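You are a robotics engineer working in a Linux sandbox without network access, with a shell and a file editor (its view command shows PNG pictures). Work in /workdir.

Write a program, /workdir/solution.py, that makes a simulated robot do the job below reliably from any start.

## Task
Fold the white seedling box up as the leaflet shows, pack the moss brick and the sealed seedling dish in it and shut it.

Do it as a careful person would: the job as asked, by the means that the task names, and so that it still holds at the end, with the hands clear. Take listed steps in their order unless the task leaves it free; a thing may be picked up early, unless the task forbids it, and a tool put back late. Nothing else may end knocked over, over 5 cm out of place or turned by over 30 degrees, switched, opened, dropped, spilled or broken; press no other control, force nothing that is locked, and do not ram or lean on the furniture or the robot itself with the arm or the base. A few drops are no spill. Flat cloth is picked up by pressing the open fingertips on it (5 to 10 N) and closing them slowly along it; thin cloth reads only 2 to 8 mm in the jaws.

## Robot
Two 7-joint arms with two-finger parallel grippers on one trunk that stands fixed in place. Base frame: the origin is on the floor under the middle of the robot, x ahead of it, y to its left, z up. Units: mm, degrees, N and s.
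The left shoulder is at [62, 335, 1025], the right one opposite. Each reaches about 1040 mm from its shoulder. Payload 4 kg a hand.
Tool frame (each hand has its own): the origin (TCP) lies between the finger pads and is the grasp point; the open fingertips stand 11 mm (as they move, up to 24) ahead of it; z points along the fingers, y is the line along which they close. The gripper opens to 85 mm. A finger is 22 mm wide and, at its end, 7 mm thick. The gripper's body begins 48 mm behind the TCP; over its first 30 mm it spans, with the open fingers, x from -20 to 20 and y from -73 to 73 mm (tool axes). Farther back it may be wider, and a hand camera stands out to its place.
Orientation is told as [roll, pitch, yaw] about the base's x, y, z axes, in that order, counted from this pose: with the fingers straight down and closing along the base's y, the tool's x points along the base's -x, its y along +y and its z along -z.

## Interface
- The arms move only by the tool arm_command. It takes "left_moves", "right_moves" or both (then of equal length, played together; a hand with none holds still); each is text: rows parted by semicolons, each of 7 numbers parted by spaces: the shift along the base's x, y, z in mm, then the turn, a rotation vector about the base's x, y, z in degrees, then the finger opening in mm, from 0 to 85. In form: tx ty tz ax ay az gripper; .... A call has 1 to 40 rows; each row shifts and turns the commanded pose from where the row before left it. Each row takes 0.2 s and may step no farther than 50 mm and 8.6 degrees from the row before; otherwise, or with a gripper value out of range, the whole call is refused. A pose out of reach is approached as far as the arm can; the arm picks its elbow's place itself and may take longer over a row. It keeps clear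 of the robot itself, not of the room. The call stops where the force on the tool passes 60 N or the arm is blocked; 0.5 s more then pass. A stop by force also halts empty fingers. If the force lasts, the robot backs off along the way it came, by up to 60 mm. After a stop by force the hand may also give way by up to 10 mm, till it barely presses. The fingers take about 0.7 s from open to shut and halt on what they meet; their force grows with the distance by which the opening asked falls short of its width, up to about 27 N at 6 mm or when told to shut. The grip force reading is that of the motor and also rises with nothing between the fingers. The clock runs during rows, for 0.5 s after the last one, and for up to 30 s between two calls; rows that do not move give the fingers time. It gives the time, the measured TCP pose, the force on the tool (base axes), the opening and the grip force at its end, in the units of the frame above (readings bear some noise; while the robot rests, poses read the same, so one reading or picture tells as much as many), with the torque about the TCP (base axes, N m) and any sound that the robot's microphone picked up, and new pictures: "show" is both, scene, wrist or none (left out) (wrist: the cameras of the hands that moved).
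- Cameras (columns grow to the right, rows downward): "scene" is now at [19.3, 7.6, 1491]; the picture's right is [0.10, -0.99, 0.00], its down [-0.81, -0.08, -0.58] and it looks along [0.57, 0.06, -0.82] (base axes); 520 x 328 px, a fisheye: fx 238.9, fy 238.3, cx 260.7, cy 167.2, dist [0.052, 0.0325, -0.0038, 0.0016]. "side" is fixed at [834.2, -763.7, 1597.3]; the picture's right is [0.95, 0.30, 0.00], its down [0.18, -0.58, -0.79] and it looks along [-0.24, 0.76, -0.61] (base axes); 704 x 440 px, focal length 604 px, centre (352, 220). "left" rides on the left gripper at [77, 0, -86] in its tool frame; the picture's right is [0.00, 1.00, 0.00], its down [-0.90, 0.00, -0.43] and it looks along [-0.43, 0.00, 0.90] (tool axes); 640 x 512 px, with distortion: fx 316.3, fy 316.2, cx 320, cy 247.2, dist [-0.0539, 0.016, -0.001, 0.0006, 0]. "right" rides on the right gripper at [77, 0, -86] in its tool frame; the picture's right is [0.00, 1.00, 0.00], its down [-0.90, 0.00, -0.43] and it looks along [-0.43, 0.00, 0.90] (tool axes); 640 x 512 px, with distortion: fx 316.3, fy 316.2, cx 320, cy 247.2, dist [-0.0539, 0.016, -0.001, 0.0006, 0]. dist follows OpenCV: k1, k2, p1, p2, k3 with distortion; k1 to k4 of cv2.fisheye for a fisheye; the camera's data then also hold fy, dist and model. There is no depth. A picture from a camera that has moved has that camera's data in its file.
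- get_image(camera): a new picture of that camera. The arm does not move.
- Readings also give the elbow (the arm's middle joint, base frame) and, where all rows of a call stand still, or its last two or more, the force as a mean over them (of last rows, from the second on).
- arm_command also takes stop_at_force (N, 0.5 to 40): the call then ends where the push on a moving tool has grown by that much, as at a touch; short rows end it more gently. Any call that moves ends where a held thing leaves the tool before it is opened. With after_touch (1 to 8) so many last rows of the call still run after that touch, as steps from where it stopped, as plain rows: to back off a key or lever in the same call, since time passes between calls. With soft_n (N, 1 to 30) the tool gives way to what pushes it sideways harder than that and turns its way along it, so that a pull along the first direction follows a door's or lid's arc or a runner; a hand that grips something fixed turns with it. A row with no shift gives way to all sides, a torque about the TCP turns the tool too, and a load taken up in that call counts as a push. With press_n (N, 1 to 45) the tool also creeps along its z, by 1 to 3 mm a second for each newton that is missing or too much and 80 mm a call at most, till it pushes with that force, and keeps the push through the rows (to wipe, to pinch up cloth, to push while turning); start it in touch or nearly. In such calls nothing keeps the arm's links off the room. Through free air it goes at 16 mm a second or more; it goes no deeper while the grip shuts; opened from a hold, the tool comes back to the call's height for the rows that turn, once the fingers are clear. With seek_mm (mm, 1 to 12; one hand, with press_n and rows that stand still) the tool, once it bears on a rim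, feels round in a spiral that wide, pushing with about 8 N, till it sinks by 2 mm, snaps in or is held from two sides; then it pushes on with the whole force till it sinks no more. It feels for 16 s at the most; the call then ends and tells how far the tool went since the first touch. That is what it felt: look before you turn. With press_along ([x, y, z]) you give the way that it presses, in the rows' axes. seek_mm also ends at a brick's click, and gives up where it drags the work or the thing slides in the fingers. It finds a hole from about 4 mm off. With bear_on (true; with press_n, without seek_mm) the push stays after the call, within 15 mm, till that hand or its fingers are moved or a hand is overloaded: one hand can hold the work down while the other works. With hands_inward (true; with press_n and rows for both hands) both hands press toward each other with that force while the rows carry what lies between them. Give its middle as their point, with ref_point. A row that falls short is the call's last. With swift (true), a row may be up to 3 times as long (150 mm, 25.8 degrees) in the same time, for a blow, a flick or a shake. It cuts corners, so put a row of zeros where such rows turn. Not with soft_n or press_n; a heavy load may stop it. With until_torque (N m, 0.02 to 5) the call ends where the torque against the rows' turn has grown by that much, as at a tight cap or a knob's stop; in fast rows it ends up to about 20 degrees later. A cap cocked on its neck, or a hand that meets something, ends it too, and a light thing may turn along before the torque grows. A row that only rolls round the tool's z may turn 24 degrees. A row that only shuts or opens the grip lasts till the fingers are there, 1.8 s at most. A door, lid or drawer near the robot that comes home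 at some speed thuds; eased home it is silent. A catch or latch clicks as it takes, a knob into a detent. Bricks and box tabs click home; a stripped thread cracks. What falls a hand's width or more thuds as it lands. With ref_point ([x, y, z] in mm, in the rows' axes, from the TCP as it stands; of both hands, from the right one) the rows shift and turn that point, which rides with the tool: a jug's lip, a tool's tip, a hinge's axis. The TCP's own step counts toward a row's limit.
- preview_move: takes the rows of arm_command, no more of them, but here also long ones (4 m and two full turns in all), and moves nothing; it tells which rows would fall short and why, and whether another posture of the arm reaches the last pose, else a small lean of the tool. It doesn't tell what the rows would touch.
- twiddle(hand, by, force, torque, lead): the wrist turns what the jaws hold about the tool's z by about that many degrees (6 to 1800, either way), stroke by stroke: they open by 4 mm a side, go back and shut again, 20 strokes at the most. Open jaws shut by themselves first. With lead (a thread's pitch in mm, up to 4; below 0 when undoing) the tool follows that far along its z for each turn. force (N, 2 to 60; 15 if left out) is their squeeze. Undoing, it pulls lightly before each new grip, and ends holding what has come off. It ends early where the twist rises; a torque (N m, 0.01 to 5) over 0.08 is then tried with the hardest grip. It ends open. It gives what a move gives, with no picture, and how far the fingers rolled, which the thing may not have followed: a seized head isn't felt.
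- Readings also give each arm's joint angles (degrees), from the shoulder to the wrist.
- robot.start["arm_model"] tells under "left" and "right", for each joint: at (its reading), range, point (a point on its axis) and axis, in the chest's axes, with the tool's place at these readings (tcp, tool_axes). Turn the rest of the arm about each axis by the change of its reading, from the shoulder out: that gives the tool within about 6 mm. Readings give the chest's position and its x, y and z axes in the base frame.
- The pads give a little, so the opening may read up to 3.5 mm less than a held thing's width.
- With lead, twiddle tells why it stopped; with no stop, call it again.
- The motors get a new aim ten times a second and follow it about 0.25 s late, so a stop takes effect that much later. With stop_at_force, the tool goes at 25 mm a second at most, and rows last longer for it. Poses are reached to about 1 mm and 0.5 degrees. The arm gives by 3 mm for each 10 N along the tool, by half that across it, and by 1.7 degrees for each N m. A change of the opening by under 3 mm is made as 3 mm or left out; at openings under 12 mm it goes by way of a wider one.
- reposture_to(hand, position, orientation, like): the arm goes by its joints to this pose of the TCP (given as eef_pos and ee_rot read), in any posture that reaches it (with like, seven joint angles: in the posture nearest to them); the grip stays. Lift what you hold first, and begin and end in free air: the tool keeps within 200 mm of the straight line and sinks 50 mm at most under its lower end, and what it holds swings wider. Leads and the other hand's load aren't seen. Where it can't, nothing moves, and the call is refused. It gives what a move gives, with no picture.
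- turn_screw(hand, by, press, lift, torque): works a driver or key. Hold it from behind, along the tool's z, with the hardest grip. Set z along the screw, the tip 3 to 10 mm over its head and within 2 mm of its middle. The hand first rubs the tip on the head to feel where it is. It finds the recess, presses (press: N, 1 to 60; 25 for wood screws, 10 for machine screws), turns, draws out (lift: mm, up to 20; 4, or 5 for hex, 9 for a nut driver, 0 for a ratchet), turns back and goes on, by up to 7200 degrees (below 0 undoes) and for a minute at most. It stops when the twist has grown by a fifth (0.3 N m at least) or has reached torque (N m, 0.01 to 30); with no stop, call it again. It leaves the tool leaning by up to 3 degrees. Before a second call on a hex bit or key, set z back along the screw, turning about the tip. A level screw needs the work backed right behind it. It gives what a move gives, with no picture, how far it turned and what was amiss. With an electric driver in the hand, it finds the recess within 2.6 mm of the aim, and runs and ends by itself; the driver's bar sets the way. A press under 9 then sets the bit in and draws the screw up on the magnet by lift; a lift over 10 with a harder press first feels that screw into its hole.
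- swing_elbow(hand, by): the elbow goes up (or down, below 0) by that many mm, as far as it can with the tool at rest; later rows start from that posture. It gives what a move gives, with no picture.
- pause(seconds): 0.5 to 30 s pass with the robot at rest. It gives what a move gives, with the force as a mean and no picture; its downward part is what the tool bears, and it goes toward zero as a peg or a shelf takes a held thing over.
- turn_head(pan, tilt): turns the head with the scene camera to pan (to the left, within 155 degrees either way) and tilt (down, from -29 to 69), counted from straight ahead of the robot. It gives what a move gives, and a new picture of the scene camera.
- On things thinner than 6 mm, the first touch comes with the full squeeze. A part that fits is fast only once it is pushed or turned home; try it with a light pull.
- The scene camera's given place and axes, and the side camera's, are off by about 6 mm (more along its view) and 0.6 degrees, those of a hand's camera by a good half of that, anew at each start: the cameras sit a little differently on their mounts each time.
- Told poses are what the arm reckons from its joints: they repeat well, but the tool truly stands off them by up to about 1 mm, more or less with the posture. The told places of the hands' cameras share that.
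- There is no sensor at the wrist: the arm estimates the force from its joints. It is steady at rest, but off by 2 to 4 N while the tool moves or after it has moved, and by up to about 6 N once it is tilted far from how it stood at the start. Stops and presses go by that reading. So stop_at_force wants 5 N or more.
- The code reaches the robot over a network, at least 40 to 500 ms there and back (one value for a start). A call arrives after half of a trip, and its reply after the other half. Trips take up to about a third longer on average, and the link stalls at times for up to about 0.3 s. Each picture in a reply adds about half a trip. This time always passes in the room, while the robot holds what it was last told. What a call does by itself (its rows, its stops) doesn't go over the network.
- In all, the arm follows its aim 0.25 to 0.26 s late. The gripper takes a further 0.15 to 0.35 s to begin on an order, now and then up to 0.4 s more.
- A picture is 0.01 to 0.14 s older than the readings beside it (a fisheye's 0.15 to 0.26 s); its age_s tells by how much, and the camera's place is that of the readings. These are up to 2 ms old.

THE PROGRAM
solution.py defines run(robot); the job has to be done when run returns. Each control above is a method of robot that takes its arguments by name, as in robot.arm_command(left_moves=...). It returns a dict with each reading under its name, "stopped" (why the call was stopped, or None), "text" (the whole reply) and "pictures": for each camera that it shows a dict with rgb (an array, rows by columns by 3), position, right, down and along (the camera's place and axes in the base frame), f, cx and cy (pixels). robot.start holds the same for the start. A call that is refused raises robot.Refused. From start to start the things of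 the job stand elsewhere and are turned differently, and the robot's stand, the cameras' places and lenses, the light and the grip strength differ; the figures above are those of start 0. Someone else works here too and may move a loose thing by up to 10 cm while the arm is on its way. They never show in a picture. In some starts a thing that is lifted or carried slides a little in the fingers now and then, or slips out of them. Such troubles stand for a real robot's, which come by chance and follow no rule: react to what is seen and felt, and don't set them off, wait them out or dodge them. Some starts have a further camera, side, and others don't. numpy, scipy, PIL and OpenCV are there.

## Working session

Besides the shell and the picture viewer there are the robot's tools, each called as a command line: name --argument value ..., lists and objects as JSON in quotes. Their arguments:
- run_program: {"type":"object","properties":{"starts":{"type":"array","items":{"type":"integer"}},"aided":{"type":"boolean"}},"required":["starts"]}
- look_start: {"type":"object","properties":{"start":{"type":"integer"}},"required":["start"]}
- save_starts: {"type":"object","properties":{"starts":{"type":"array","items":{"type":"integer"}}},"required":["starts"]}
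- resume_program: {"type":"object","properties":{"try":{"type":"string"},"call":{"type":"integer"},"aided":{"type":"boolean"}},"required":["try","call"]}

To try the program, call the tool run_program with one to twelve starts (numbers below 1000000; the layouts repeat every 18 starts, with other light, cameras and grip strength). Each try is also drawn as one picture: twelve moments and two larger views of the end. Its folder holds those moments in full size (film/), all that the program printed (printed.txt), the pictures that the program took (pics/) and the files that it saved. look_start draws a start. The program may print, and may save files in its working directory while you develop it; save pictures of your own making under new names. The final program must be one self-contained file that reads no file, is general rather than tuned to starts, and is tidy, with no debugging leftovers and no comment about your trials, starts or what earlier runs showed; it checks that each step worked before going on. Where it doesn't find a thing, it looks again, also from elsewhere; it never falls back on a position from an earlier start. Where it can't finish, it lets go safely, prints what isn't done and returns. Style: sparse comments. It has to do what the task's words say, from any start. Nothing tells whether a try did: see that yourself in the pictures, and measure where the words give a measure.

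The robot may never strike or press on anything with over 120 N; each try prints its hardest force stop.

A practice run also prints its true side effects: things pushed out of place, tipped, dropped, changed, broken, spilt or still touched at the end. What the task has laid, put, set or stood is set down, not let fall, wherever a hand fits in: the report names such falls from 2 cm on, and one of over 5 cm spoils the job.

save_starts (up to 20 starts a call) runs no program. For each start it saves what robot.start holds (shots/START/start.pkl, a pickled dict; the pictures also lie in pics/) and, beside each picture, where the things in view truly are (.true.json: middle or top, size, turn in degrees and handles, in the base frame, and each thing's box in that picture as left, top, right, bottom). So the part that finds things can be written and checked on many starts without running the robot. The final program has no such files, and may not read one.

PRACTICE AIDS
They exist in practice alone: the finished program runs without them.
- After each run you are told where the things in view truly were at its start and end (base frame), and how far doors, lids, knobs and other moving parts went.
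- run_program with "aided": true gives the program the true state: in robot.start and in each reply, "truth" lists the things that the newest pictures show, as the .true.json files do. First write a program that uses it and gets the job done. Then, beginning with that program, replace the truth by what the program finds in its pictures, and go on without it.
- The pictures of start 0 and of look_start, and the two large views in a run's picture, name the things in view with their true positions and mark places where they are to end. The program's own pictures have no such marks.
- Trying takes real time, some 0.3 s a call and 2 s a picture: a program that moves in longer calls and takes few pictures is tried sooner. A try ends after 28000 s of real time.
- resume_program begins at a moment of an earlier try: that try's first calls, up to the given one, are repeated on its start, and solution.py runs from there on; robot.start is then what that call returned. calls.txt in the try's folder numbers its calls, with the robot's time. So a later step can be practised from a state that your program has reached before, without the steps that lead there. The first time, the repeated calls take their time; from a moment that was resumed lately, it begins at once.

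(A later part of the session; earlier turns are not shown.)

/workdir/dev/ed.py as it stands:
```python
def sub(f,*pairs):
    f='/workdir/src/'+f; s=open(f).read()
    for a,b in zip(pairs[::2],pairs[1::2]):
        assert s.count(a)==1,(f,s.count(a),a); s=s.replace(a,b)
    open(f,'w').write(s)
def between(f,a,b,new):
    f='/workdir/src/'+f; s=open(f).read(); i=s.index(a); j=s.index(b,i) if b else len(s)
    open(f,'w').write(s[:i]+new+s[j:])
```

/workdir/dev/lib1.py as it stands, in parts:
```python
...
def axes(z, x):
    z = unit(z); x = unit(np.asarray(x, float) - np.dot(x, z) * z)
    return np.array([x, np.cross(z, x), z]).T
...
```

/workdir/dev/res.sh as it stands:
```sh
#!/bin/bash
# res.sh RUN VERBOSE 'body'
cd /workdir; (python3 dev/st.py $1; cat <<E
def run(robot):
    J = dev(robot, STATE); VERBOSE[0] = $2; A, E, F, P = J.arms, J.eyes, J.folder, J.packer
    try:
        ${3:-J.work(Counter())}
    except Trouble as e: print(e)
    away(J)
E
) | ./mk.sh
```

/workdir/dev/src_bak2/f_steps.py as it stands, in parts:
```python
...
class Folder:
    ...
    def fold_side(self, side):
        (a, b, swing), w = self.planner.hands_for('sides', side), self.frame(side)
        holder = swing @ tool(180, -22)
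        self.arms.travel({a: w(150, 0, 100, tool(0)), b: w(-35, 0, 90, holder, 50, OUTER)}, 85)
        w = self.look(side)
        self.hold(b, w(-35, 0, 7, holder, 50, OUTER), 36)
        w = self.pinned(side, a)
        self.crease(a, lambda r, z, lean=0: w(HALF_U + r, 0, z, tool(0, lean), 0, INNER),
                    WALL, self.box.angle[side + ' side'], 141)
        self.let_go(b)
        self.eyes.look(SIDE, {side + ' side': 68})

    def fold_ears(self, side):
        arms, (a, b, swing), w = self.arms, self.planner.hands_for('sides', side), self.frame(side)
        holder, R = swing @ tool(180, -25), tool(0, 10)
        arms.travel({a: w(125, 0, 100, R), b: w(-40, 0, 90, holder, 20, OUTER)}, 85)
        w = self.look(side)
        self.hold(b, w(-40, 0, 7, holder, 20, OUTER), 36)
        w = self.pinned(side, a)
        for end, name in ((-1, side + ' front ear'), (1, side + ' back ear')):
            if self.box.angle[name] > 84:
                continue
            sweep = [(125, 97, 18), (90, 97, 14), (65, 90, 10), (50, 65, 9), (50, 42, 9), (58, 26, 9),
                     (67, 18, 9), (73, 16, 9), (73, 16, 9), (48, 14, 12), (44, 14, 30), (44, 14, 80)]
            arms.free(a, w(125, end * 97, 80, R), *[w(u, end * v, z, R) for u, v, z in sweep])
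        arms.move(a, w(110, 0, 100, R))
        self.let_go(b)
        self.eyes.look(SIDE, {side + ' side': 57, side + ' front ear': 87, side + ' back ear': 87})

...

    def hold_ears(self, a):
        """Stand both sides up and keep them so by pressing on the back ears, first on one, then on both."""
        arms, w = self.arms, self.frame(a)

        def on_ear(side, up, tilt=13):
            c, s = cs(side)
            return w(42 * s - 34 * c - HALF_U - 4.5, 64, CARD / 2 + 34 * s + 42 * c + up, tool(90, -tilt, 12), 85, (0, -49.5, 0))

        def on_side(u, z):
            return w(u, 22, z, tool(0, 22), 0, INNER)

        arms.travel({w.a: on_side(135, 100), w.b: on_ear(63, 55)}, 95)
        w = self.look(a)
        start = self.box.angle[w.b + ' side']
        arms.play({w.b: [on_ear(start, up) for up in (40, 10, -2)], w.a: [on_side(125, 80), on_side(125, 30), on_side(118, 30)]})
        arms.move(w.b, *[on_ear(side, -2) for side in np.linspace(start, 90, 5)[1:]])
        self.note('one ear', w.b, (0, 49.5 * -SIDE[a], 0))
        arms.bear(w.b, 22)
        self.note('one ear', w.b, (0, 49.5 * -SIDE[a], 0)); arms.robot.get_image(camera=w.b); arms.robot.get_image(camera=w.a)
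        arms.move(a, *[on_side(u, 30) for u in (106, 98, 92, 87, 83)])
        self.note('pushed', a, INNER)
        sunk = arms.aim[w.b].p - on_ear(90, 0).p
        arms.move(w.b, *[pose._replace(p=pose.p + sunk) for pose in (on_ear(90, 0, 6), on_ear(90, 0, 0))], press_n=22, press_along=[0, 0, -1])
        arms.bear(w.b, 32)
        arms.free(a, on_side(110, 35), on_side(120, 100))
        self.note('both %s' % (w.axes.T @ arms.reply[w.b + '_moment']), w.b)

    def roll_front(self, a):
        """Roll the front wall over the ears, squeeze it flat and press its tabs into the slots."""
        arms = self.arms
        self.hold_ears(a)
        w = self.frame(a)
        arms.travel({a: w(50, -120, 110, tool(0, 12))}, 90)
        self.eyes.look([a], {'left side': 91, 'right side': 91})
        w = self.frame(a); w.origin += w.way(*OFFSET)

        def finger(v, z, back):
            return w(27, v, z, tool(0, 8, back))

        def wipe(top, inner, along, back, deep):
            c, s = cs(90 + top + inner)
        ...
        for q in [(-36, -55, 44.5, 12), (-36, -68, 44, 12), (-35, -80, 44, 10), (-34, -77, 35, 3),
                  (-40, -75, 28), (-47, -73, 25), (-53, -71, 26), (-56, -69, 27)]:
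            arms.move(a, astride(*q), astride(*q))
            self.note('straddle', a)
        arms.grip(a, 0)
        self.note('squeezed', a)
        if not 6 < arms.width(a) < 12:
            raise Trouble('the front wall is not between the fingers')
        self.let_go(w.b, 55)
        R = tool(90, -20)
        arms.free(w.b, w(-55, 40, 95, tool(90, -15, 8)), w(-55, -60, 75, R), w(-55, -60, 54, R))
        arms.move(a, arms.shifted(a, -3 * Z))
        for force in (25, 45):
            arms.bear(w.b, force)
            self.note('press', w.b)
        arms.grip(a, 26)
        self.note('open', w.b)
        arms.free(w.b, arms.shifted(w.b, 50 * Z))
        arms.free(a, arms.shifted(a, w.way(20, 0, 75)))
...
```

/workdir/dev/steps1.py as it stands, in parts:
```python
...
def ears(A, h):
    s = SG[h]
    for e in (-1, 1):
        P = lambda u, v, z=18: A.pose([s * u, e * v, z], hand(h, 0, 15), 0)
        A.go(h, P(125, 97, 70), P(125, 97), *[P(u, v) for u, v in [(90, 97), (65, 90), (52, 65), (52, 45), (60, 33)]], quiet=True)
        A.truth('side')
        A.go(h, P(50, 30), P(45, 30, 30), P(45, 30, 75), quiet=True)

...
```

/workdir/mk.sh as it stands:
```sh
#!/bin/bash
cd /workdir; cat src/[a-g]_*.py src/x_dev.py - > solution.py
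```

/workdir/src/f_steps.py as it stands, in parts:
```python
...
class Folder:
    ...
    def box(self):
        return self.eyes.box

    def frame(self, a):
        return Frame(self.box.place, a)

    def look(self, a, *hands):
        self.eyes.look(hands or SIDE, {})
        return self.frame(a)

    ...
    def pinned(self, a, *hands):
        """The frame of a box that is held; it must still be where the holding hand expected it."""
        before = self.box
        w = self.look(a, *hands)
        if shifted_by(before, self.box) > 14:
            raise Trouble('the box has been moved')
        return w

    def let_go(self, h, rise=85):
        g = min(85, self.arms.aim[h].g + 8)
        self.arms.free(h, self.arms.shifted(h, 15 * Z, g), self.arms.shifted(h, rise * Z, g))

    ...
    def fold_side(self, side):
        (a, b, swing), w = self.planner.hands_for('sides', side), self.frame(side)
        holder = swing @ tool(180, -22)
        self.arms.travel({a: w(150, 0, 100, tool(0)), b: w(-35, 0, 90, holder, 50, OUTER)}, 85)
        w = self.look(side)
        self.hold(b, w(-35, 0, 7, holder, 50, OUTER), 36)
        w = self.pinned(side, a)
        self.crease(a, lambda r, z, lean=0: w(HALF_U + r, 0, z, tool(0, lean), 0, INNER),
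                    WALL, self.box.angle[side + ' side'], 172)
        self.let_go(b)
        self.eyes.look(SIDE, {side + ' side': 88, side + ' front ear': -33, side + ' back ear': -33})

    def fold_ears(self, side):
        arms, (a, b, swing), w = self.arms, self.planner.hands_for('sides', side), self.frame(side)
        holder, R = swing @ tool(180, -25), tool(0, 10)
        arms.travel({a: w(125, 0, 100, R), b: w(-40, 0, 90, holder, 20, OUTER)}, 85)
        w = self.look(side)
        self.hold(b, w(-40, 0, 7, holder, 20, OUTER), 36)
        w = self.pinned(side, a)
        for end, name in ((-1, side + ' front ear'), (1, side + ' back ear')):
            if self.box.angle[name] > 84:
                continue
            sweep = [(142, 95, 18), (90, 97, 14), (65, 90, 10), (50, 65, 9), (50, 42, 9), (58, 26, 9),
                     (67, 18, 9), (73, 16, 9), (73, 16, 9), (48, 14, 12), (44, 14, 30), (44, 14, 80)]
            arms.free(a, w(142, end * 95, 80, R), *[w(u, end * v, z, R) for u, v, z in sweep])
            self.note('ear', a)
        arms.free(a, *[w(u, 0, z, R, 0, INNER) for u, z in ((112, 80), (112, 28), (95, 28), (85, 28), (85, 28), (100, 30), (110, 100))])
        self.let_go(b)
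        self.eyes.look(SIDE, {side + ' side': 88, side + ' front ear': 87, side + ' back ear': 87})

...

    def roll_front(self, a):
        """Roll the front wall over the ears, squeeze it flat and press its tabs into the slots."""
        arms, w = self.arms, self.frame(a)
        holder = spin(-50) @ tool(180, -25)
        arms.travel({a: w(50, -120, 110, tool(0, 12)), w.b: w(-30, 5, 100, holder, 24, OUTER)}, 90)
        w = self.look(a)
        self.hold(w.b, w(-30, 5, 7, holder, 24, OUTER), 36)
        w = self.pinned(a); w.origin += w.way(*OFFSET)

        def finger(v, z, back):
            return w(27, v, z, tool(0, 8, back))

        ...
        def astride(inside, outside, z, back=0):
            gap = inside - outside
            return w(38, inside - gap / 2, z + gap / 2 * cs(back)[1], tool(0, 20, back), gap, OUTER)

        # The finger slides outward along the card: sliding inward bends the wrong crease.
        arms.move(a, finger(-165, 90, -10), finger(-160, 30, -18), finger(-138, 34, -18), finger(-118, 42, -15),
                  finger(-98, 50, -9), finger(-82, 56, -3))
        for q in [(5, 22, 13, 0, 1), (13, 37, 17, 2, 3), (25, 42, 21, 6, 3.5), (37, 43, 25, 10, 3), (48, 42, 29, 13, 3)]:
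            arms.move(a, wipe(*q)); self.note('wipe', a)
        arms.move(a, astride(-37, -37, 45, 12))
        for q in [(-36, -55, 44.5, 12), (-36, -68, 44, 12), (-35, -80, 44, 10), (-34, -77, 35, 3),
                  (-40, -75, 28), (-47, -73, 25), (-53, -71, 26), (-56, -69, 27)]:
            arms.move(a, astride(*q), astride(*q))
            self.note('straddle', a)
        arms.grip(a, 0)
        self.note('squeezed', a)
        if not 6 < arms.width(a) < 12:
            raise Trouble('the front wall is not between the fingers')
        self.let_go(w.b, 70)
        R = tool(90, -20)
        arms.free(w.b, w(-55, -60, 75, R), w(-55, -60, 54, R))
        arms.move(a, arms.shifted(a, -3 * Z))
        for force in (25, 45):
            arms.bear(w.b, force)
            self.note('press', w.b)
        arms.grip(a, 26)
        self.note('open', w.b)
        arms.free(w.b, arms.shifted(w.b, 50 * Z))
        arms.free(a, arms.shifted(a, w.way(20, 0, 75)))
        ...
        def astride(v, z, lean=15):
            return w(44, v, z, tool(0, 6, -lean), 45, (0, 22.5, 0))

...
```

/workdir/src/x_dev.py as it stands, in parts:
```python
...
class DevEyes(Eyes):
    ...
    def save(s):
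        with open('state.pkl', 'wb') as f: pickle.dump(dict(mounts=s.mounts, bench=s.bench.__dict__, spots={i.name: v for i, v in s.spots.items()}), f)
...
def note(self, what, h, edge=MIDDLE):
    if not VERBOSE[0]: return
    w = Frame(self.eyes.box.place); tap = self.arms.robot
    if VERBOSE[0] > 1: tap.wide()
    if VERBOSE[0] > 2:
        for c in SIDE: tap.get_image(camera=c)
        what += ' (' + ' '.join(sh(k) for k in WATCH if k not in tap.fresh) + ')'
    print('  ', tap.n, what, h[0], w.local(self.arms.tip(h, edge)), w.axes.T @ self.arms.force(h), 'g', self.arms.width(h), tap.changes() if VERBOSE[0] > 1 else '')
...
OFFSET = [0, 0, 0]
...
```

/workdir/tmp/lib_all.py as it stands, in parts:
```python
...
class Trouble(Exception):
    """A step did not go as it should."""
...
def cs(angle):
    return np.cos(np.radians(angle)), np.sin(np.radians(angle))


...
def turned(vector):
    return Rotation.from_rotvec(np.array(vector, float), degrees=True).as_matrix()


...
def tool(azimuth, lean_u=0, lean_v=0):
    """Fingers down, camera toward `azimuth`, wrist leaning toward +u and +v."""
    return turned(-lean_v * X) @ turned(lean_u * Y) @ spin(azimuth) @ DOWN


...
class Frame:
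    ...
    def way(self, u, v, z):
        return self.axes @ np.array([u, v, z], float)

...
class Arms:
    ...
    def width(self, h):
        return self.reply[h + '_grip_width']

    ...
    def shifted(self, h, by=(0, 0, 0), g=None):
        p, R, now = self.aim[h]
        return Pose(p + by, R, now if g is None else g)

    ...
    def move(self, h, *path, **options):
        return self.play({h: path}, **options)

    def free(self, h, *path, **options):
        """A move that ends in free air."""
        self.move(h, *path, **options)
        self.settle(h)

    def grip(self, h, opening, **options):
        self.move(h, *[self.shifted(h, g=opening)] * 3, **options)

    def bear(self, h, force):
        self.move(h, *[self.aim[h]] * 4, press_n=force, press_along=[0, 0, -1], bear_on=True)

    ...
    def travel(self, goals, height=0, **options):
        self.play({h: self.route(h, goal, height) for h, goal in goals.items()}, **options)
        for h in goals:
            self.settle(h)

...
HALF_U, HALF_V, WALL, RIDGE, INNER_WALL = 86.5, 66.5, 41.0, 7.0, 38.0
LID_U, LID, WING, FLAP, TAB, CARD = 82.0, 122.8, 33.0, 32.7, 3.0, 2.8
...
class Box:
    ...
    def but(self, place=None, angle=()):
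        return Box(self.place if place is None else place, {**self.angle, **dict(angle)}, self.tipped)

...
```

```bash
cd /workdir; cat dev/ed.py; cp -r src dev/src_bak3; python3 - <<'E'
import sys; sys.path.insert(0,'dev')
from ed import *
f='src/f_steps.py'
sub(f,"side + ' side'], 172)","side + ' side'], 141)")
sub(f,"{side + ' side': 88, side + ' front ear': -33, side + ' back ear': -33}","{side + ' side': 68}")
sub(f,"sweep = [(142, 95, 18),","sweep = [(125, 97, 18),")
sub(f,"w(142, end * 95, 80, R)","w(125, end * 97, 80, R)")
sub(f,"((112, 80), (112, 28), (95, 28), (85, 28), (85, 28), (100, 30), (110, 100))","((124, 80), (124, 26), (104, 26), (95, 28), (86, 28), (86, 28), (108, 30), (115, 100))")
sub(f,"{side + ' side': 88, side + ' front ear': 87","{side + ' side': 69, side + ' front ear': 87")
between(f,"    def roll_front(self, a):","        def finger(v, z, back):",'''    def hold_ears(self, a):
        """Stand both sides up and keep them so: hand `b` presses on both back ears."""
        arms, w = self.arms, self.frame(a)

        def on_ear(side, up):
            c, s = cs(side)
            return w(46 - (HALF_U + 33 * c - 41 * s), 64, CARD / 2 + 33 * s + 41 * c + up, tool(90, 0, 12), 85)

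        def on_side(side, far, g):
            c, s = cs(side)
            return w(HALF_U + far * c, -32, CARD / 2 + far * s, turned((90 - side) * Y) @ tool(90, 0, -15), g)

        start = np.clip(self.box.angle[a + ' side'], 65, 90)
        arms.travel({w.a: on_side(start, 100, 32), w.b: on_ear(69, 60)}, 95)
        w = self.look(a)
        arms.move(a, on_side(start, 55, 32))
        if arms.move(a, on_side(start, 17, 32), stop_at_force=8):
            raise Trouble('a finger has come down on something')
        arms.grip(a, 0)
        if arms.width(a) < 0.8:
            raise Trouble('the side wall is not between the fingers')
        self.note('pinched', a)
        arms.move(a, *[on_side(side, 16, 0) for side in np.linspace(start, 93, 4)], on_side(93, 13, 0))
        self.note('stood', a)
        self.eyes.box = self.box.but(angle={a + ' side': 91})
        w = self.pinned(a, w.b)
        start = self.box.angle[w.b + ' side']
        arms.move(w.b, *[on_ear(start, up) for up in (40, 10, -3)], *[on_ear(side, -3) for side in np.linspace(start, 90, 5)[1:]])
        self.note('arc', w.b)
        arms.bear(w.b, 32)
        self.note('bear %s' % (w.axes.T @ arms.reply[w.b + '_moment']), w.b)
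        arms.grip(a, 24)
        arms.free(a, on_side(90, 55, 24), on_side(90, 100, 24))
        self.note('free %s' % (w.axes.T @ arms.reply[w.b + '_moment']), w.b)

    def roll_front(self, a):
        """Roll the front wall over the ears, squeeze it flat and press its tabs into the slots."""
        arms = self.arms
        self.hold_ears(a)
        w = self.frame(a)
        arms.travel({a: w(50, -120, 110, tool(0, 12))}, 90)
        self.eyes.look([a], {'left side': 91, 'right side': 91})
        w = self.frame(a); w.origin += w.way(*OFFSET)

''')
sub(f,"""        arms.move(a, astride(-37, -37, 45, 12))
""","""        arms.move(a, astride(-37, -37, 45, 12))
        arms.move(w.b, arms.shifted(w.b, 15 * Z))
        arms.bear(w.b, 18)
""")
sub(f,"""        self.let_go(w.b, 70)
        R = tool(90, -20)
        arms.free(w.b, w(-55, -60, 75, R)""","""        self.let_go(w.b, 55)
        R = tool(90, -20)
        arms.free(w.b, w(-55, 40, 95, tool(90, -15, 8)), w(-55, -60, 75, R)""")
E
sed -n '/def hold_ears/,/def finger/p' src/f_steps.py | tail -15; cat dev/st.py; dev/res.sh 099_start22 2 "F.roll_front('right')"; grep -n "roll_front" runs/099_start2*/printed.txt
```

```text
def sub(f,*pairs):
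    f='/workdir/src/'+f; s=open(f).read()
    for a,b in zip(pairs[::2],pairs[1::2]):
        assert s.count(a)==1,(f,s.count(a),a); s=s.replace(a,b)
    open(f,'w').write(s)
def between(f,a,b,new):
    f='/workdir/src/'+f; s=open(f).read(); i=s.index(a); j=s.index(b,i) if b else len(s)
    open(f,'w').write(s[:i]+new+s[j:])
import sys,pickle,zlib,base64,os,numpy as np
sys.path.insert(0,'/workdir/dev'); import sv
runs=sys.argv[1].split(',')
S=pickle.load(open(f'/workdir/runs/{runs[0]}/state.pkl','rb')); S['bench']['room']=np.uint8(S['bench']['room'].clip(0,120))
S['boxes']=[(r.get('clock',0),r['true'] or r['got']) for run in runs for r in sv.recs(f'/workdir/runs/{run}/looks2.pkl') if r['kind']=='fit']
print('STATE = %r'%base64.b85encode(zlib.compress(pickle.dumps(S))))
runs/099_start20/printed.txt:14:123 roll_front r
runs/099_start20/printed.txt:18:178 roll_front r
runs/099_start20/printed.txt:22:233 roll_front r
runs/099_start20/printed.txt:26:288 roll_front r
runs/099_start20/printed.txt:30:343 roll_front r
runs/099_start22/printed.txt:16:146 roll_front r
runs/099_start22/printed.txt:19:183 roll_front r
runs/099_start22/printed.txt:24:239 roll_front r
runs/099_start22/printed.txt:30:297 roll_front r
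runs/099_start22/printed.txt:35:353 roll_front r
runs/099_start29/printed.txt:14:121 roll_front r
runs/099_start29/printed.txt:20:169 roll_front r
runs/099_start29/printed.txt:24:225 roll_front rTraceback (most recent call last):
  File "<stdin>", line 4, in <module>
  File "/workdir/dev/ed.py", line 2, in sub
    f='/workdir/src/'+f; s=open(f).read()
                           ~~~~^^^
FileNotFoundError: [Errno 2] No such file or directory: '/workdir/src/src/f_steps.py'
```

```bash
cd /workdir; python3 - <<'E'
import sys; sys.path.insert(0,'dev')
from ed import *
f='f_steps.py'
sub(f,"side + ' side'], 172)","side + ' side'], 141)")
sub(f,"{side + ' side': 88, side + ' front ear': -33, side + ' back ear': -33}","{side + ' side': 68}")
sub(f,"sweep = [(142, 95, 18),","sweep = [(125, 97, 18),")
sub(f,"w(142, end * 95, 80, R)","w(125, end * 97, 80, R)")
sub(f,"((112, 80), (112, 28), (95, 28), (85, 28), (85, 28), (100, 30), (110, 100))","((124, 80), (124, 26), (104, 26), (95, 28), (86, 28), (86, 28), (108, 30), (115, 100))")
sub(f,"{side + ' side': 88, side + ' front ear': 87","{side + ' side': 69, side + ' front ear': 87")
between(f,"    def roll_front(self, a):","        def finger(v, z, back):",'''    def hold_ears(self, a):
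        """Stand both sides up and keep them so: hand `b` presses on both back ears."""
        arms, w = self.arms, self.frame(a)

        def on_ear(side, up):
            c, s = cs(side)
            return w(46 - (HALF_U + 33 * c - 41 * s), 64, CARD / 2 + 33 * s + 41 * c + up, tool(90, 0, 12), 85)

        def on_side(side, far, g):
            c, s = cs(side)
            return w(HALF_U + far * c, -32, CARD / 2 + far * s, turned((90 - side) * Y) @ tool(90, 0, -15), g)

        start = np.clip(self.box.angle[a + ' side'], 65, 90)
        arms.travel({w.a: on_side(start, 100, 32), w.b: on_ear(69, 60)}, 95)
        w = self.look(a)
        arms.move(a, on_side(start, 55, 32))
        if arms.move(a, on_side(start, 17, 32), stop_at_force=8):
            raise Trouble('a finger has come down on something')
        arms.grip(a, 0)
        if arms.width(a) < 0.8:
            raise Trouble('the side wall is not between the fingers')
        self.note('pinched', a)
        arms.move(a, *[on_side(side, 16, 0) for side in np.linspace(start, 93, 4)], on_side(93, 13, 0))
        self.note('stood', a)
        self.eyes.box = self.box.but(angle={a + ' side': 91})
        w = self.pinned(a, w.b)
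        start = self.box.angle[w.b + ' side']
        arms.move(w.b, *[on_ear(start, up) for up in (40, 10, -3)], *[on_ear(side, -3) for side in np.linspace(start, 90, 5)[1:]])
        self.note('arc', w.b)
        arms.bear(w.b, 32)
        self.note('bear %s' % (w.axes.T @ arms.reply[w.b + '_moment']), w.b)
        arms.grip(a, 24)
        arms.free(a, on_side(90, 55, 24), on_side(90, 100, 24))
        self.note('free %s' % (w.axes.T @ arms.reply[w.b + '_moment']), w.b)

    def roll_front(self, a):
        """Roll the front wall over the ears, squeeze it flat and press its tabs into the slots."""
        arms = self.arms
        self.hold_ears(a)
        w = self.frame(a)
        arms.travel({a: w(50, -120, 110, tool(0, 12))}, 90)
        self.eyes.look([a], {'left side': 91, 'right side': 91})
        w = self.frame(a); w.origin += w.way(*OFFSET)

''')
sub(f,"""        arms.move(a, astride(-37, -37, 45, 12))
""","""        arms.move(a, astride(-37, -37, 45, 12))
        arms.move(w.b, arms.shifted(w.b, 15 * Z))
        arms.bear(w.b, 18)
""")
sub(f,"""        self.let_go(w.b, 70)
        R = tool(90, -20)
        arms.free(w.b, w(-55, -60, 75, R)""","""        self.let_go(w.b, 55)
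        R = tool(90, -20)
        arms.free(w.b, w(-55, 40, 95, tool(90, -15, 8)), w(-55, -60, 75, R)""")
E
dev/res.sh 099_start22 2 "F.roll_front('right')"
```

```text
(no output)
```

resume_program --try "runs/099_start22" --call 146 --aided true

```text
start 22: the program ran to its end; ended at 373 s after 53 calls; force stops 0; side effects: seedling box roll is still touched; seedling box inner is still touched; seedling box right back ear is still touched; seedling box left back ear is still touched; picture: runs/105_start22/film.png
truly, at the start (base frame, mm): white seedling box middle [535.0, -4.0, 741.0], turned -8.0 degrees; moss brick middle [497.0, -197.0, 748.0], turned -144.0 degrees; white seedling box inside top [536.0, -2.0, 743.0], turned -8.0 degrees; sealed seedling dish middle [643.0, -217.0, 748.0], turned 85.0 degrees; white seedling box lid middle [559.0, 164.0, 741.0], turned to -0.0 degrees (shut 90.0, open 0.0); white seedling box back wall middle [547.0, 83.0, 741.0], turned to -0.0 degrees (shut 90.0, open 0.0); white seedling box left lid wing middle [463.0, 180.0, 741.0], turned to 0.0 degrees (shut 90.0, open 0.0); white seedling box left back ear middle [441.0, 97.0, 741.0], turned to 0.0 degrees (shut 90.0, open 0.0); white seedling box lid flap middle [569.0, 241.0, 741.0], turned to 0.0 degrees (shut 90.0, open 0.0); white seedling box right lid wing middle [655.0, 153.0, 741.0], turned to 0.0 degrees (shut 90.0, open 0.0); white seedling box right back ear middle [653.0, 67.0, 741.0], turned to 0.0 degrees (shut 90.0, open 0.0); white seedling box left side middle [429.0, 11.0, 741.0], turned to 0.0 degrees (shut 90.0, open 0.0); white seedling box right side middle [641.0, -18.0, 741.0], turned to 0.0 degrees (shut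 90.0, open 0.0); box leaflet middle [779.0, 263.0, 873.0], turned -47.0 degrees; white seedling box front wall middle [523.0, -90.0, 741.0], turned to -0.0 degrees (shut 90.0, open 0.0); white seedling box left front ear middle [417.0, -77.0, 741.0], turned to -0.0 degrees (shut 90.0, open 0.0)
truly, at the end (base frame, mm): white seedling box middle [490.0, 44.0, 741.0], turned -40.0 degrees; moss brick middle [497.0, -197.0, 748.0], turned -144.0 degrees; white seedling box inside top [492.0, 45.0, 743.0], turned -40.0 degrees; sealed seedling dish middle [643.0, -217.0, 748.0], turned 85.0 degrees; white seedling box back wall middle [547.0, 110.0, 741.0], turned to 0.1 degrees (shut 90.0, open 0.0); white seedling box wall top middle [450.0, -4.0, 784.0], turned to 53.0 degrees (shut 90.0, open 0.0); white seedling box inner wall middle [465.0, 13.0, 785.0], turned to 38.0 degrees (shut 90.0, open 0.0); white seedling box right back ear middle [580.0, 53.0, 761.0], turned to 84.8 degrees (shut 90.0, open 0.0); white seedling box right front ear middle [503.0, -37.0, 761.0], turned to 113.0 degrees (shut 90.0, open 0.0); white seedling box front wall middle [448.0, -7.0, 762.0], turned to 91.7 degrees (shut 90.0, open 0.0); white seedling box left back ear middle [482.0, 136.0, 765.0], turned to 86.1 degrees (shut 90.0, open 0.0); white seedling box right side middle [556.0, -12.0, 762.0], turned to 92.5 degrees (shut 90.0, open 0.0); white seedling box lid middle [600.0, 172.0, 742.0], turned to -0.0 degrees (shut 90.0, open 0.0); white seedling box left front ear middle [406.0, 47.0, 765.0], turned to 115.5 degrees (shut 90.0, open 0.0); white seedling box left side middle [422.0, 102.0, 762.0], turned to 81.6 degrees (shut 90.0, open 0.0); white seedling box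 right lid wing middle [676.0, 111.0, 742.0], turned to 0.0 degrees (shut 90.0, open 0.0)
truly, parts that move: white seedling box lid turns from 90 (shut) to 0 (open) degrees: -0 at the start, -0 to -0 on the way, -0 at the end; white seedling box back wall turns from 90 (shut) to 0 (open) degrees: -0 at the start, -0 to 5.7 on the way, 0.1 at the end; white seedling box left lid wing turns from 90 (shut) to 0 (open) degrees: 0 at the start, 0 to 0 on the way, 0 at the end; white seedling box left back ear turns from 90 (shut) to 0 (open) degrees: 0 at the start, 0 to 87.5 on the way, 86.1 at the end; white seedling box lid flap turns from 90 (shut) to 0 (open) degrees: 0 at the start, 0 to 0 on the way, 0 at the end; white seedling box right lid wing turns from 90 (shut) to 0 (open) degrees: 0 at the start, 0 to 0 on the way, 0 at the end; white seedling box right back ear turns from 90 (shut) to 0 (open) degrees: 0 at the start, 0 to 86.1 on the way, 84.8 at the end; white seedling box left side turns from 90 (shut) to 0 (open) degrees: 0 at the start, 0 to 92.2 on the way, 81.6 at the end
   4 @489,45,-41 FRO 36 INN 19 lbe 86 lfe 86 ls 52 rbe 86 rfe 86 rs 58 TOP 2
   8 pinched r [ 93.1 -32.3  16.4] [0.  0.1 3.3] g 2.9 rs 65
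   10 stood r [ 86.2 -32.   18.3] [ 0.8 -1.2 11. ] g 2.9 @490,43,-41 rs 92
   13 arc l [ 0.4 63.8 33.1] [-1.3 -1.   1.4] g 86.4 ls 90
   15 bear [-0.1 -0.7  0.1] l [ 7.6 65.2 26.4] [-0.8  0.4 23.9] g 86.4 rbe 84
   18 free [ 0.  -1.3  0.1] l [10.3 67.5 17.7] [-1.6  1.  30.7] g 82.9 ls 68
   23 wipe r [ 26.8 -69.6  65.5] [ 0.5 -2.1  0.2] g 0.0 BAC 5 FRO 89 INN 23 lfe 89 rfe 90 TOP 5
   25 wipe r [ 27.1 -59.8  64.6] [ -0.8 -11.4   5.5] g 0.0 FRO 92 INN 32 lfe 99 rfe 120 TOP 16
   27 wipe r [ 27.4 -46.9  60.9] [-0.2 -5.7  4.3] g 0.0 BAC 0 INN 39 lfe 103 rfe 124 TOP 22
   29 wipe r [ 27.7 -39.8  58.3] [ 1.3 -6.8  7. ] g 0.0 INN 44 lfe 107 ls 71 TOP 28
   31 wipe r [ 27.7 -35.8  56.4] [ -0.4 -12.   14.9] g 0.0 INN 47 lfe 110 rfe 152
   36 straddle r [ 28.  -42.9  55.6] [-0.5  0.3  7.6] g 19.2 INN 59 ls 75 rfe 115
   38 straddle r [ 27.9 -48.5  55.8] [0.5 0.8 7. ] g 32.6 rfe 113
   40 straddle r [ 27.9 -54.3  56. ] [-0.8  1.1  6.4] g 45.1 
   42 straddle r [ 26.8 -49.4  48.8] [-1.9  5.  11.9] g 44.5 FRO 88 INN 68 lfe 105 TOP 24
   44 straddle r [ 26.6 -50.2  45.4] [-2.8  3.6 22.4] g 38.4 FRO 92 INN 76 lfe 110 ls 78 TOP 19
   46 straddle r [ 27.8 -52.4  46.9] [-1.4  0.3 30.7] g 30.4 
   48 straddle r [ 28.4 -54.8  48.4] [-0.3 -0.8 31.8] g 20.8 ls 80 TOP 24
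   50 straddle r [ 28.7 -57.3  49.3] [-0.2 -2.4 33.7] g 15.4 
   52 squeezed r [ 28.7 -58.   50.1] [ 0.1 -5.3 33.8] g 0.0 INN 39 lfe 116 TOP 52
the front wall is not between the fingers
```

```bash
cd /workdir; ls runs/105_start22/pics | head -40; sed -n 140,170p runs/105_start22/calls.txt | cut -c1-260
```

```text
178_left.json
178_left.png
179_scene.json
179_scene.png
181_right.json
181_right.png
182_left.json
182_left.png
186_scene.json
186_scene.png
188_scene.json
188_scene.png
189_left.json
189_left.png
191_scene.json
191_scene.png
193_scene.json
193_scene.png
196_scene.json
196_scene.png
198_right.json
198_right.png
201_scene.json
201_scene.png
203_scene.json
203_scene.png
205_scene.json
205_scene.png
207_scene.json
207_scene.png
209_scene.json
209_scene.png
214_scene.json
214_scene.png
216_scene.json
216_scene.png
218_scene.json
218_scene.png
220_scene.json
220_scene.png
140 312.8 s arm_command
141 313.6 s arm_command
142 314.6 s arm_command
143 316.0 s arm_command
144 317.3 s arm_command
145 317.5 s get_image
146 317.8 s get_image
147 318.1 s get_image
148 321.6 s arm_command
149 321.8 s get_image
150 322.1 s get_image
151 323.5 s arm_command
152 325.7 s arm_command
153 327.6 s arm_command
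154 327.8 s get_image
155 330.2 s arm_command
156 330.3 s get_image
157 330.6 s get_image
158 333.1 s arm_command
159 333.2 s get_image
160 334.8 s arm_command
161 335.0 s get_image
162 337.8 s arm_command
163 339.7 s arm_command
164 339.8 s get_image
165 343.4 s arm_command
166 343.6 s get_image
167 346.5 s arm_command
168 347.4 s arm_command
169 347.6 s get_image
170 348.5 s arm_command
```

```bash
cd /workdir; python3 -c "
from PIL import Image
a=Image.open('runs/105_start22/pics/198_right.png'); b=Image.open('runs/105_start22/pics/189_left.png'); c=Image.open('runs/105_start22/pics/193_scene.png').crop((150,60,350,220)).resize((640,512),Image.LANCZOS)
s=Image.new('RGB',(1920,512)); [s.paste(x,(640*i,0)) for i,x in enumerate((a,b,c))]; s.save('tmp/v.png')"
```

```text
(no output)
```

View /workdir/tmp/v.png

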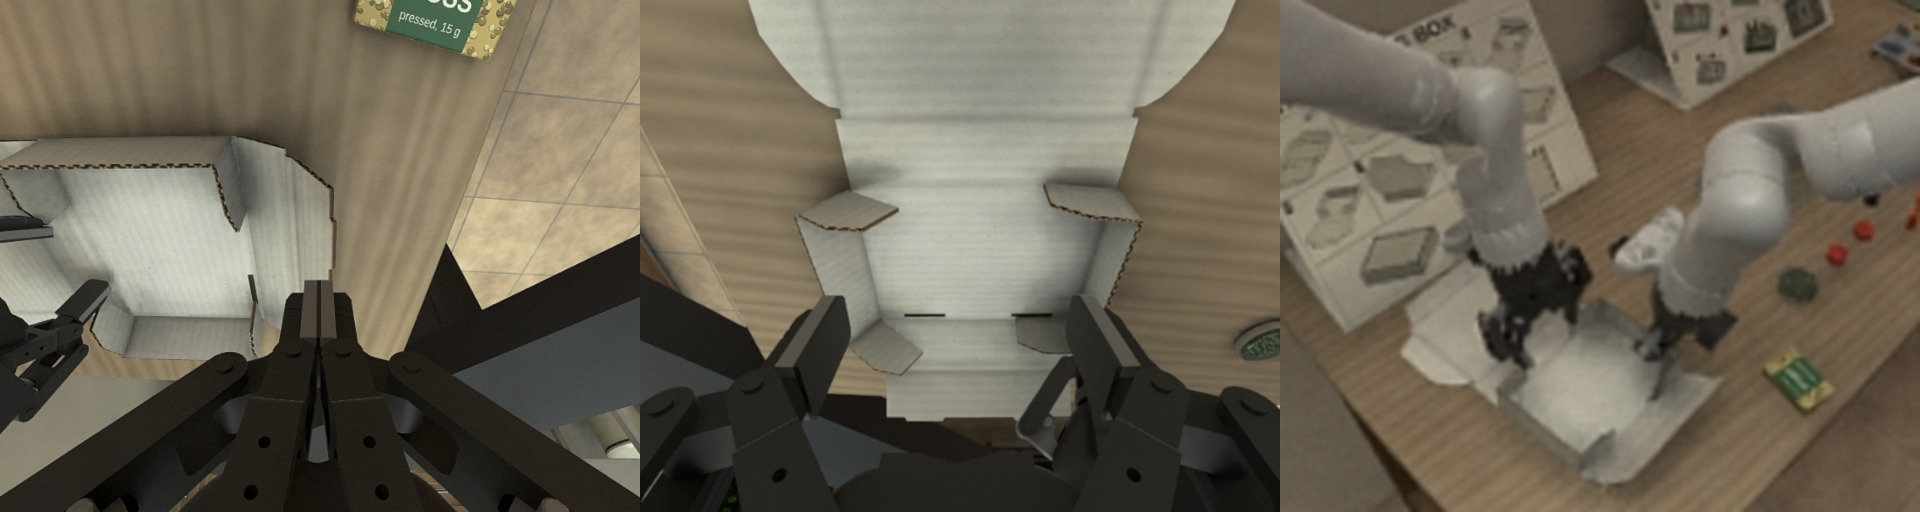

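```bash
cd /workdir; grep -l "straddle" runs/*/printed.txt | tr '\n' ' '; echo; grep -l "click" runs/*/printed.txt | tr '\n' ' '; echo; for r in $(grep -l "click" runs/*/printed.txt | tail -8); do grep -c "rfe\|TOP" $r; done; sed -n 1,40p runs/099_start33/printed.txt | cut -c1-200
```

```text
runs/064_start13/printed.txt runs/070_start13/printed.txt runs/071_start13/printed.txt runs/072_start13/printed.txt runs/073_start13/printed.txt runs/074_start13/printed.txt runs/075_start13/printed.txt runs/076_start13/printed.txt runs/077_start13/printed.txt runs/078_start13/printed.txt runs/079_start13/printed.txt runs/080_start13/printed.txt runs/100_start22/printed.txt runs/104_start33/printed.txt runs/105_start22/printed.txt 
runs/064_start13/printed.txt runs/069_start13/printed.txt runs/075_start13/printed.txt runs/078_start13/printed.txt runs/079_start13/printed.txt runs/095_start19/printed.txt runs/099_start33/printed.txt 
14
5
16
12
13
4
3
survey [ 419.6  135.8 -107.5] [-0.4 -0.2 -0.5] [-2.  2.] [-2.  2.]
18 fold_side l
   33 @421,136,-107 ls 69 | {'ls': (49, 69)}
43 fold_side r
   58 @531,125,-85 rs 68 | {'rs': (48, 68)}
58 fold_ears r
   71 rbe 86 rfe 87 rs 54
71 fold_ears l
   84 lbe 86 lfe 86 ls 56
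84 raise_front r
   97 @537,125,-85 INN 19
   112 FRO 37 TOP 2
112 roll_front r
   121 @540,130,-90 BAC 2 lbe 92 ls 92 rbe 83 rs 92
  !! 144 heard: click, click
   149 @542,130,-90 BAC -0 FRO 89 INN 90 lbe 86 lfe 90 ls 89 rbe 86 rfe 90 rs 89 TOP 89
159 raise_back r
   171 @427,89,-75 BAC 34
171 fold_wing r
   186 rw 90
186 fold_wing l
   201 lw 91
201 fold_flap r
   217 FLA 46
217 set_tray_down r
232 pack 
   left 0.0 -50.26813167392683 0
   236 moss brick [ 514.5 -128.   172. ] 0.78 off [2.5 2. ] 0 z 8
   246 moss brick [408.7 120.2 130. ] 0.57 off [0.7 1.2] 0 z 11
246 pack 
   right 100.0 130.01005520862537 -10
   249 seedling dish [ 669.  -114.5    0. ] 0.90 off [1.  3.5] -83 z 8
   259 seedling dish [459.   60.8   0. ] 0.80 off [-1.   3.8] 67 z 11
259 shut_lid r
   285 @426,89,-49 BAC 87 FLA 86 lbe 89 LID 93 rbe 89 | {'FLA': (63, 86)}
The box is folded, packed and shut.
```

```bash
cd /workdir; for r in 064_start13 078_start13 079_start13 080_start13 100_start22; do echo == $r; cut -c1-170 runs/$r/printed.txt | head -32; done
```

```text
== 064_start13
 look 3 @464,120,-82 FRO 32 INN 20 lbe 86 lfe 86 ls 58 rbe 86 rfe 86 rs 57 TOP 2
 look 9 @466,125,-86 lbe 93 ls 92 rbe 82 rs 92
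   11 roll r [ 24.9 -82.8  57.5] [ 1.4 -3.3  1. ] g 0.0 FRO 78 INN 26 lfe 89 rfe 89 TOP 6
   13 roll r [ 25.6 -71.   62.8] [ 1.8 -1.9  0.1] g 0.0 BAC 3 FRO 87
   15 roll r [ 24.2 -62.2  60.7] [ 3.  -8.9  3.8] g 0.0 FRO 91 INN 34 TOP 14
   17 roll r [ 23.5 -52.6  59. ] [ 1.4 -6.6  3.5] g 0.0 INN 39 TOP 23
   19 roll r [ 23.5 -45.   55.4] [ 0.7 -5.5  5.2] g 0.0 INN 42 TOP 35
   21 roll r [ 23.9 -39.2  49. ] [ 1.3 -3.2  5.5] g 0.0 TOP 50
   23 roll r [ 24.1 -35.9  40.8] [ 2.1 -1.6  6.6] g 0.0 TOP 64
   25 roll r [ 24.  -33.9  35.9] [ 1.5 -1.6  7.9] g 0.0 INN 47 TOP 67
   27 roll r [ 23.5 -34.   27.3] [2.6 0.7 7.9] g 0.0 INN 62
   29 straddle r [ 24.  -40.7  46.3] [0.1 1.5 1.4] g 0.0 FRO 80 INN 46 TOP 59
   31 straddle r [ 25.  -47.7  49. ] [0.7 2.  2.5] g 13.6 
   33 straddle r [ 24.9 -54.8  50.1] [0.4 0.6 3.6] g 23.6 FRO 78
   35 straddle r [ 25.1 -61.3  50.8] [1.9 0.2 3.3] g 31.6 FRO 75
  STOP 36 stopped in row 2 (right hand): the held thing left the tool; the commanded pose is now the
   38 straddle r [ 24.8 -59.8  40. ] [ 3.1 -0.5  6.8] g 30.4 FRO 90 INN 50 TOP 66
   40 straddle r [ 24.8 -57.6  36.2] [2.5 0.5 7.7] g 21.6 BAC 1 INN 60
   42 straddle r [ 24.5 -59.5  31.4] [ 4.4 -3.  14.8] g 18.0 INN 78 TOP 68
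   44 straddle r [ 31.3 -61.   22.8] [-3.6 -1.9  6.9] g 14.8 INN 98
   46 straddle r [ 43.  -60.9  16.4] [-3.   1.   2.6] g 13.6 INN 104
   48 squeezed r [ 43.5 -63.2  16.1] [-2.6 -1.5  3.7] g 9.2 INN 113
   53 press l [-39.8 -60.3  45.9] [-4.2 -3.1 23. ] g 0.0 @469,122,-86 lbe 86 ls 88 rbe 86
  !! 54 heard: click, click
   55 press l [-39.7 -59.4  43.8] [-5.7 -4.9 44.3] g 0.0 INN 96 rs 89 TOP 84
   57 open l [-39.4 -59.   43.4] [-5.3 -4.7 45. ] g 0.0 INN 89 TOP 90
== 078_start13
   4 @501,113,-81 FRO 32 INN 17 lbe 86 lfe 86 ls 54 rbe 86 rfe 86 rs 59 TOP 3
   10 @502,117,-84 lbe 90 ls 92 rbe 80 rfe 88 rs 92 | off [ 1.7  2.1 -0.9]
   16 roll () r [ 25.6 -57.2  64.6] [ 1.6 -9.4  3.3] g 0.0 BAC 4 FRO 91 INN 31 lfe 102 rfe 102 TOP 17
   21 roll () r [ 26.  -37.   57.3] [ 2.2 -4.7  5. ] g 0.0 BAC 0 INN 38 lfe 107 rfe 108 TOP 37
   25 roll () r [ 25.7 -30.1  51. ] [ 0.6 -3.3  5.2] g 0.0 TOP 49
   30 ease () l [ 1.8 65.2 15.6] [-0.   1.8  8.3] g 87.6 FRO 89 lbe 92 lfe 94 ls 83 rbe 83 rfe 90 TOP 54
   38 straddle () r [ 27.  -52.5  41.8] [ 0.4 -0.2  3.9] g 42.8 lfe 90 ls 88 TOP 70
   42 straddle () r [ 27.2 -52.4  35.3] [1.8 0.4 5.2] g 35.2 INN 45 TOP 72
   46 straddle () r [ 27.1 -55.   31.9] [2.2 0.2 5.4] g 26.8 INN 67
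   50 straddle () r [ 27.  -58.2  31.4] [1.8 1.7 2.9] g 20.8 INN 72
   54 straddle () r [ 27.  -61.3  31.4] [3.2 0.6 2.7] g 14.8 INN 88 rbe 81
   58 squeezed () r [ 27.2 -63.3  31.6] [ 2.3 -3.1  2.5] g 9.2 INN 113 TOP 67
   65 press () l [-55.3 -56.9  45.7] [-2.3 -4.2 23. ] g 0.0 @505,118,-84 lbe 86 rbe 86 rs 88
  !! 66 heard: click, click
   69 press () l [-54.9 -55.7  43.7] [-5.2 -7.7 45.3] g 0.0 INN 96 TOP 84
   73 open () l [-54.8 -55.4  43.3] [-4.8 -6.7 43.9] g 0.0 INN 89 TOP 90
   77  | {'TOP': (82, 90)}
== 079_start13
   4 @501,113,-81 FRO 32 INN 17 lbe 86 lfe 86 ls 54 rbe 86 rfe 86 rs 59 TOP 3
   10 @500,116,-83 BAC 2 ls 92 rbe 80 rfe 88 rs 92 | off [ 1.2  1.9 -1.5]
   16 roll () r [ 26.7 -62.4  64.4] [  3.4 -10.3   3.8] g 0.0 BAC 5 FRO 91 INN 27 lbe 88 lfe 102 rfe 102 TOP 14
   21 roll () r [ 25.5 -42.7  57. ] [ 0.8 -4.8  6.5] g 0.0 BAC 0 INN 37 lfe 110 rfe 111 TOP 35
   25 roll () r [ 26.1 -35.8  51.5] [ 0.9 -4.3  6.8] g 0.0 TOP 48
   30 ease () l [ 2.5 67.9 15.9] [0.8 2.6 8.4] g 87.2 lfe 97 ls 82 rfe 90 TOP 52
   38 straddle () r [ 26.9 -57.1  42.9] [2.8 0.3 5.3] g 43.2 lfe 93 ls 87 TOP 68
   42 straddle () r [ 26.8 -57.2  36.5] [0.2 0.8 7.4] g 35.6 INN 48 TOP 72
   46 straddle () r [ 26.7 -55.4  33. ] [0.4 5.3 4.8] g 27.2 FRO 89 INN 56
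   50 straddle () r [ 27.6 -59.   32.7] [0.6 4.  4.4] g 20.4 INN 68 lfe 91 TOP 74
   54 straddle () r [ 27.4 -62.4  32.6] [1.1 2.5 3.5] g 14.4 INN 86
   58 squeezed () r [ 27.5 -64.1  32.6] [1.3 4.1 3.5] g 9.6 INN 110 TOP 70
   65 press () l [-54.4 -61.8  45.2] [-2.8 -4.2 21.9] g 0.0 @498,117,-83 INN 104 lbe 85 rs 88 TOP 77
  !! 66 heard: click, click
   69 press () l [-54.6 -61.4  43.9] [-5.8 -7.1 43.1] g 0.0 INN 95 ls 89 TOP 86
   73 open () l [-54.3 -61.1  43.5] [-5.9 -6.5 42.6] g 0.0 INN 89 TOP 90
== 080_start13
   4 @501,113,-81 FRO 32 INN 17 lbe 86 lfe 86 ls 54 rbe 86 rfe 86 rs 59 TOP 3
   10 @501,117,-84 BAC 2 lbe 88 ls 92 rbe 80 rfe 88 rs 92 | off [ 1.1  2.  -1.5]
   27 straddle () r [ 27.2 -55.7  35. ] [ 2.4 -1.6  6.9] g 36.8 BAC 0 FRO 87 INN 41 lfe 90 ls 88 TOP 80
   31 straddle () r [ 27.3 -56.7  28.2] [2.  0.3 5.5] g 31.2 INN 51 TOP 84
   35 straddle () r [ 27.5 -58.3  25.2] [0.5 4.5 3.2] g 24.4 INN 62
   39 straddle () r [ 27.6 -61.4  22.5] [0.9 3.4 2.7] g 16.8 INN 78
   43 squeezed () r [ 27.6 -61.6  22.4] [1.6 2.6 4.5] g 16.0 INN 82
   47 again () r [ 28.6 -66.1  30.3] [ 0.8  4.1 -1. ] g 22.0 @496,116,-84 BAC 3 INN 76 lbe 84 rbe 77 TOP 82
   51 again () r [ 28.9 -65.7  33.5] [ 2.4  5.9 -0.7] g 18.0 
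   55 again () r [ 28.7 -65.9  35.5] [ 1.3  6.  -0.4] g 14.8 INN 81
   59 again () r [ 28.7 -66.4  33.8] [ 3.6 -1.7  3. ] g 14.4 INN 83
   63 squeezed () r [ 28.5 -66.6  33.9] [ 4.2 -3.   3.3] g 13.6 INN 86
the front wall is not between the fingers
== 100_start22
   4 @489,45,-41 FRO 36 INN 19 lbe 86 lfe 86 ls 52 rbe 86 rfe 86 rs 58 TOP 2
   7 one ear l [-49.3  63.5  30.4] [-0.4 -0.   3.8] g 86.1 ls 92
   9 pushed r [82.3 21.  30.5] [ 0.7 -1.6  1.3] g 0.0 @479,53,-41 lbe 88 rs 74
   13 both [-0.1 -1.2  0. ] l [ 9.5 65.9 23.6] [-1.6 -0.9 30.6] g 83.2 @481,50,-41 lbe 86 ls 68 rs 92
   18 wipe r [ 27.  -69.3  65.6] [ 1.7 -2.5  0.6] g 0.0 BAC 6 FRO 89 INN 23 lfe 89 rfe 90 TOP 4
   20 wipe r [ 27.1 -62.   64.1] [  0.7 -14.1   7. ] g 0.0 FRO 91 INN 29 lfe 98 TOP 20
   22 wipe r [ 26.1 -45.4  61.8] [ 0.6 -2.3  5.1] g 0.0 @483,54,-42 BAC 1 INN 35 lfe 102 TOP 26
   24 wipe r [ 26.5 -40.   57.4] [ 1.6 -7.9  7.1] g 0.0 INN 42 lfe 106 ls 71 TOP 30
   26 wipe r [ 26.7 -35.9  57.2] [  0.2 -18.8  18.2] g 0.0 INN 44 rbe 83
   31 straddle r [ 26.9 -41.2  55.5] [ 0.8  1.2 10.3] g 19.2 INN 54 lfe 110 ls 75 rbe 93
   33 straddle r [ 26.9 -48.   55.6] [0.3 2.2 7.8] g 32.6 INN 56
   35 straddle r [ 27.3 -54.   55.3] [0.9 1.9 6.8] g 45.4 INN 58
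   37 straddle r [ 26.  -49.4  48.3] [-1.1  3.8 12. ] g 44.5 FRO 87 INN 65 lfe 106
   39 straddle r [ 25.7 -51.8  43.3] [-1.1  1.1 20.1] g 39.0 INN 73 ls 78 TOP 25
   41 straddle r [ 26.4 -57.6  34.4] [-1.3 -1.7 10.5] g 30.4 FRO 89 INN 57 lfe 98 ls 73 TOP 21
   43 straddle r [ 26.4 -59.6  34.6] [-1.7 -0.4  7.2] g 30.4 FRO 86 lfe 95
  STOP 44 stopped in row 2 (right hand): the held thing left the tool; the commanded pose is now the
   46 straddle r [ 26.4 -60.5  36.1] [-1.5 -0.3 11. ] g 30.4 INN 52 lfe 92
   48 squeezed r [ 26.6 -60.9  35.7] [-1.4 -0.4 10.5] g 30.4 
the front wall is not between the fingers
```

```bash
cd /workdir; ls runs/099_start33/pics | sed -n 1,200p | grep png | tr '\n' ' ' | cut -c1-1500; echo; ls runs/078_start13/pics | grep png | tr '\n' ' '
```

```text
000_left.png 000_right.png 000_scene.png 000_side.png 006_scene.png 009_right.png 011_right.png 014_right.png 018_left.png 021_left.png 023_left.png 028_right.png 029_left.png 034_left.png 043_right.png 044_left.png 048_left.png 057_left.png 060_right.png 061_left.png 065_right.png 074_right.png 075_left.png 077_right.png 078_left.png 083_right.png 089_right.png 090_left.png 093_right.png 094_left.png 098_left.png 104_right.png 105_left.png 108_right.png 109_left.png 113_right.png 114_left.png 120_right.png 135_right.png 136_left.png 138_right.png 139_left.png 146_right.png 176_right.png 177_left.png 180_right.png 188_right.png 191_right.png 192_left.png 196_right.png 197_left.png 200_right.png 201_left.png 204_right.png 205_left.png 209_right.png 217_right.png 218_left.png 220_right.png 221_left.png 226_left.png 233_right.png 234_left.png 237_right.png 238_left.png 242_left.png 251_right.png 252_left.png 257_right.png 260_right.png 268_right.png 273_left.png 278_left.png 283_left.png 287_right.png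 292_right.png 298_right.png 300_right.png 301_left.png 324_right.png 325_left.png 

134_left.png 135_scene.png 137_right.png 138_left.png 145_right.png 149_scene.png 150_right.png 151_left.png 154_scene.png 155_right.png 156_left.png 158_scene.png 159_right.png 160_left.png 163_scene.png 164_right.png 165_left.png 171_scene.png 172_right.png 173_left.png 175_scene.png 176_right.png 177_left.png 179_scene.png 180_right.png 181_left.png 183_scene.png 184_right.png 185_left.png 187_scene.png 188_right.png 189_left.png 191_scene.png 192_right.png 193_left.png 198_scene.png 199_right.png 200_left.png 202_scene.png 203_right.png 204_left.png 206_scene.png 207_right.png 208_left.png 211_right.png 212_left.png 213_scene.png 
```

```bash
cd /workdir; python3 -c "
from PIL import Image
ims=[Image.open(f'runs/{p}.png') for p in ('099_start33/pics/146_right','078_start13/pics/145_right','078_start13/pics/151_left')]
s=Image.new('RGB',(1920,512)); [s.paste(x,(640*i,0)) for i,x in enumerate(ims)]; s.save('tmp/v.png')"
```

```text
(no output)
```

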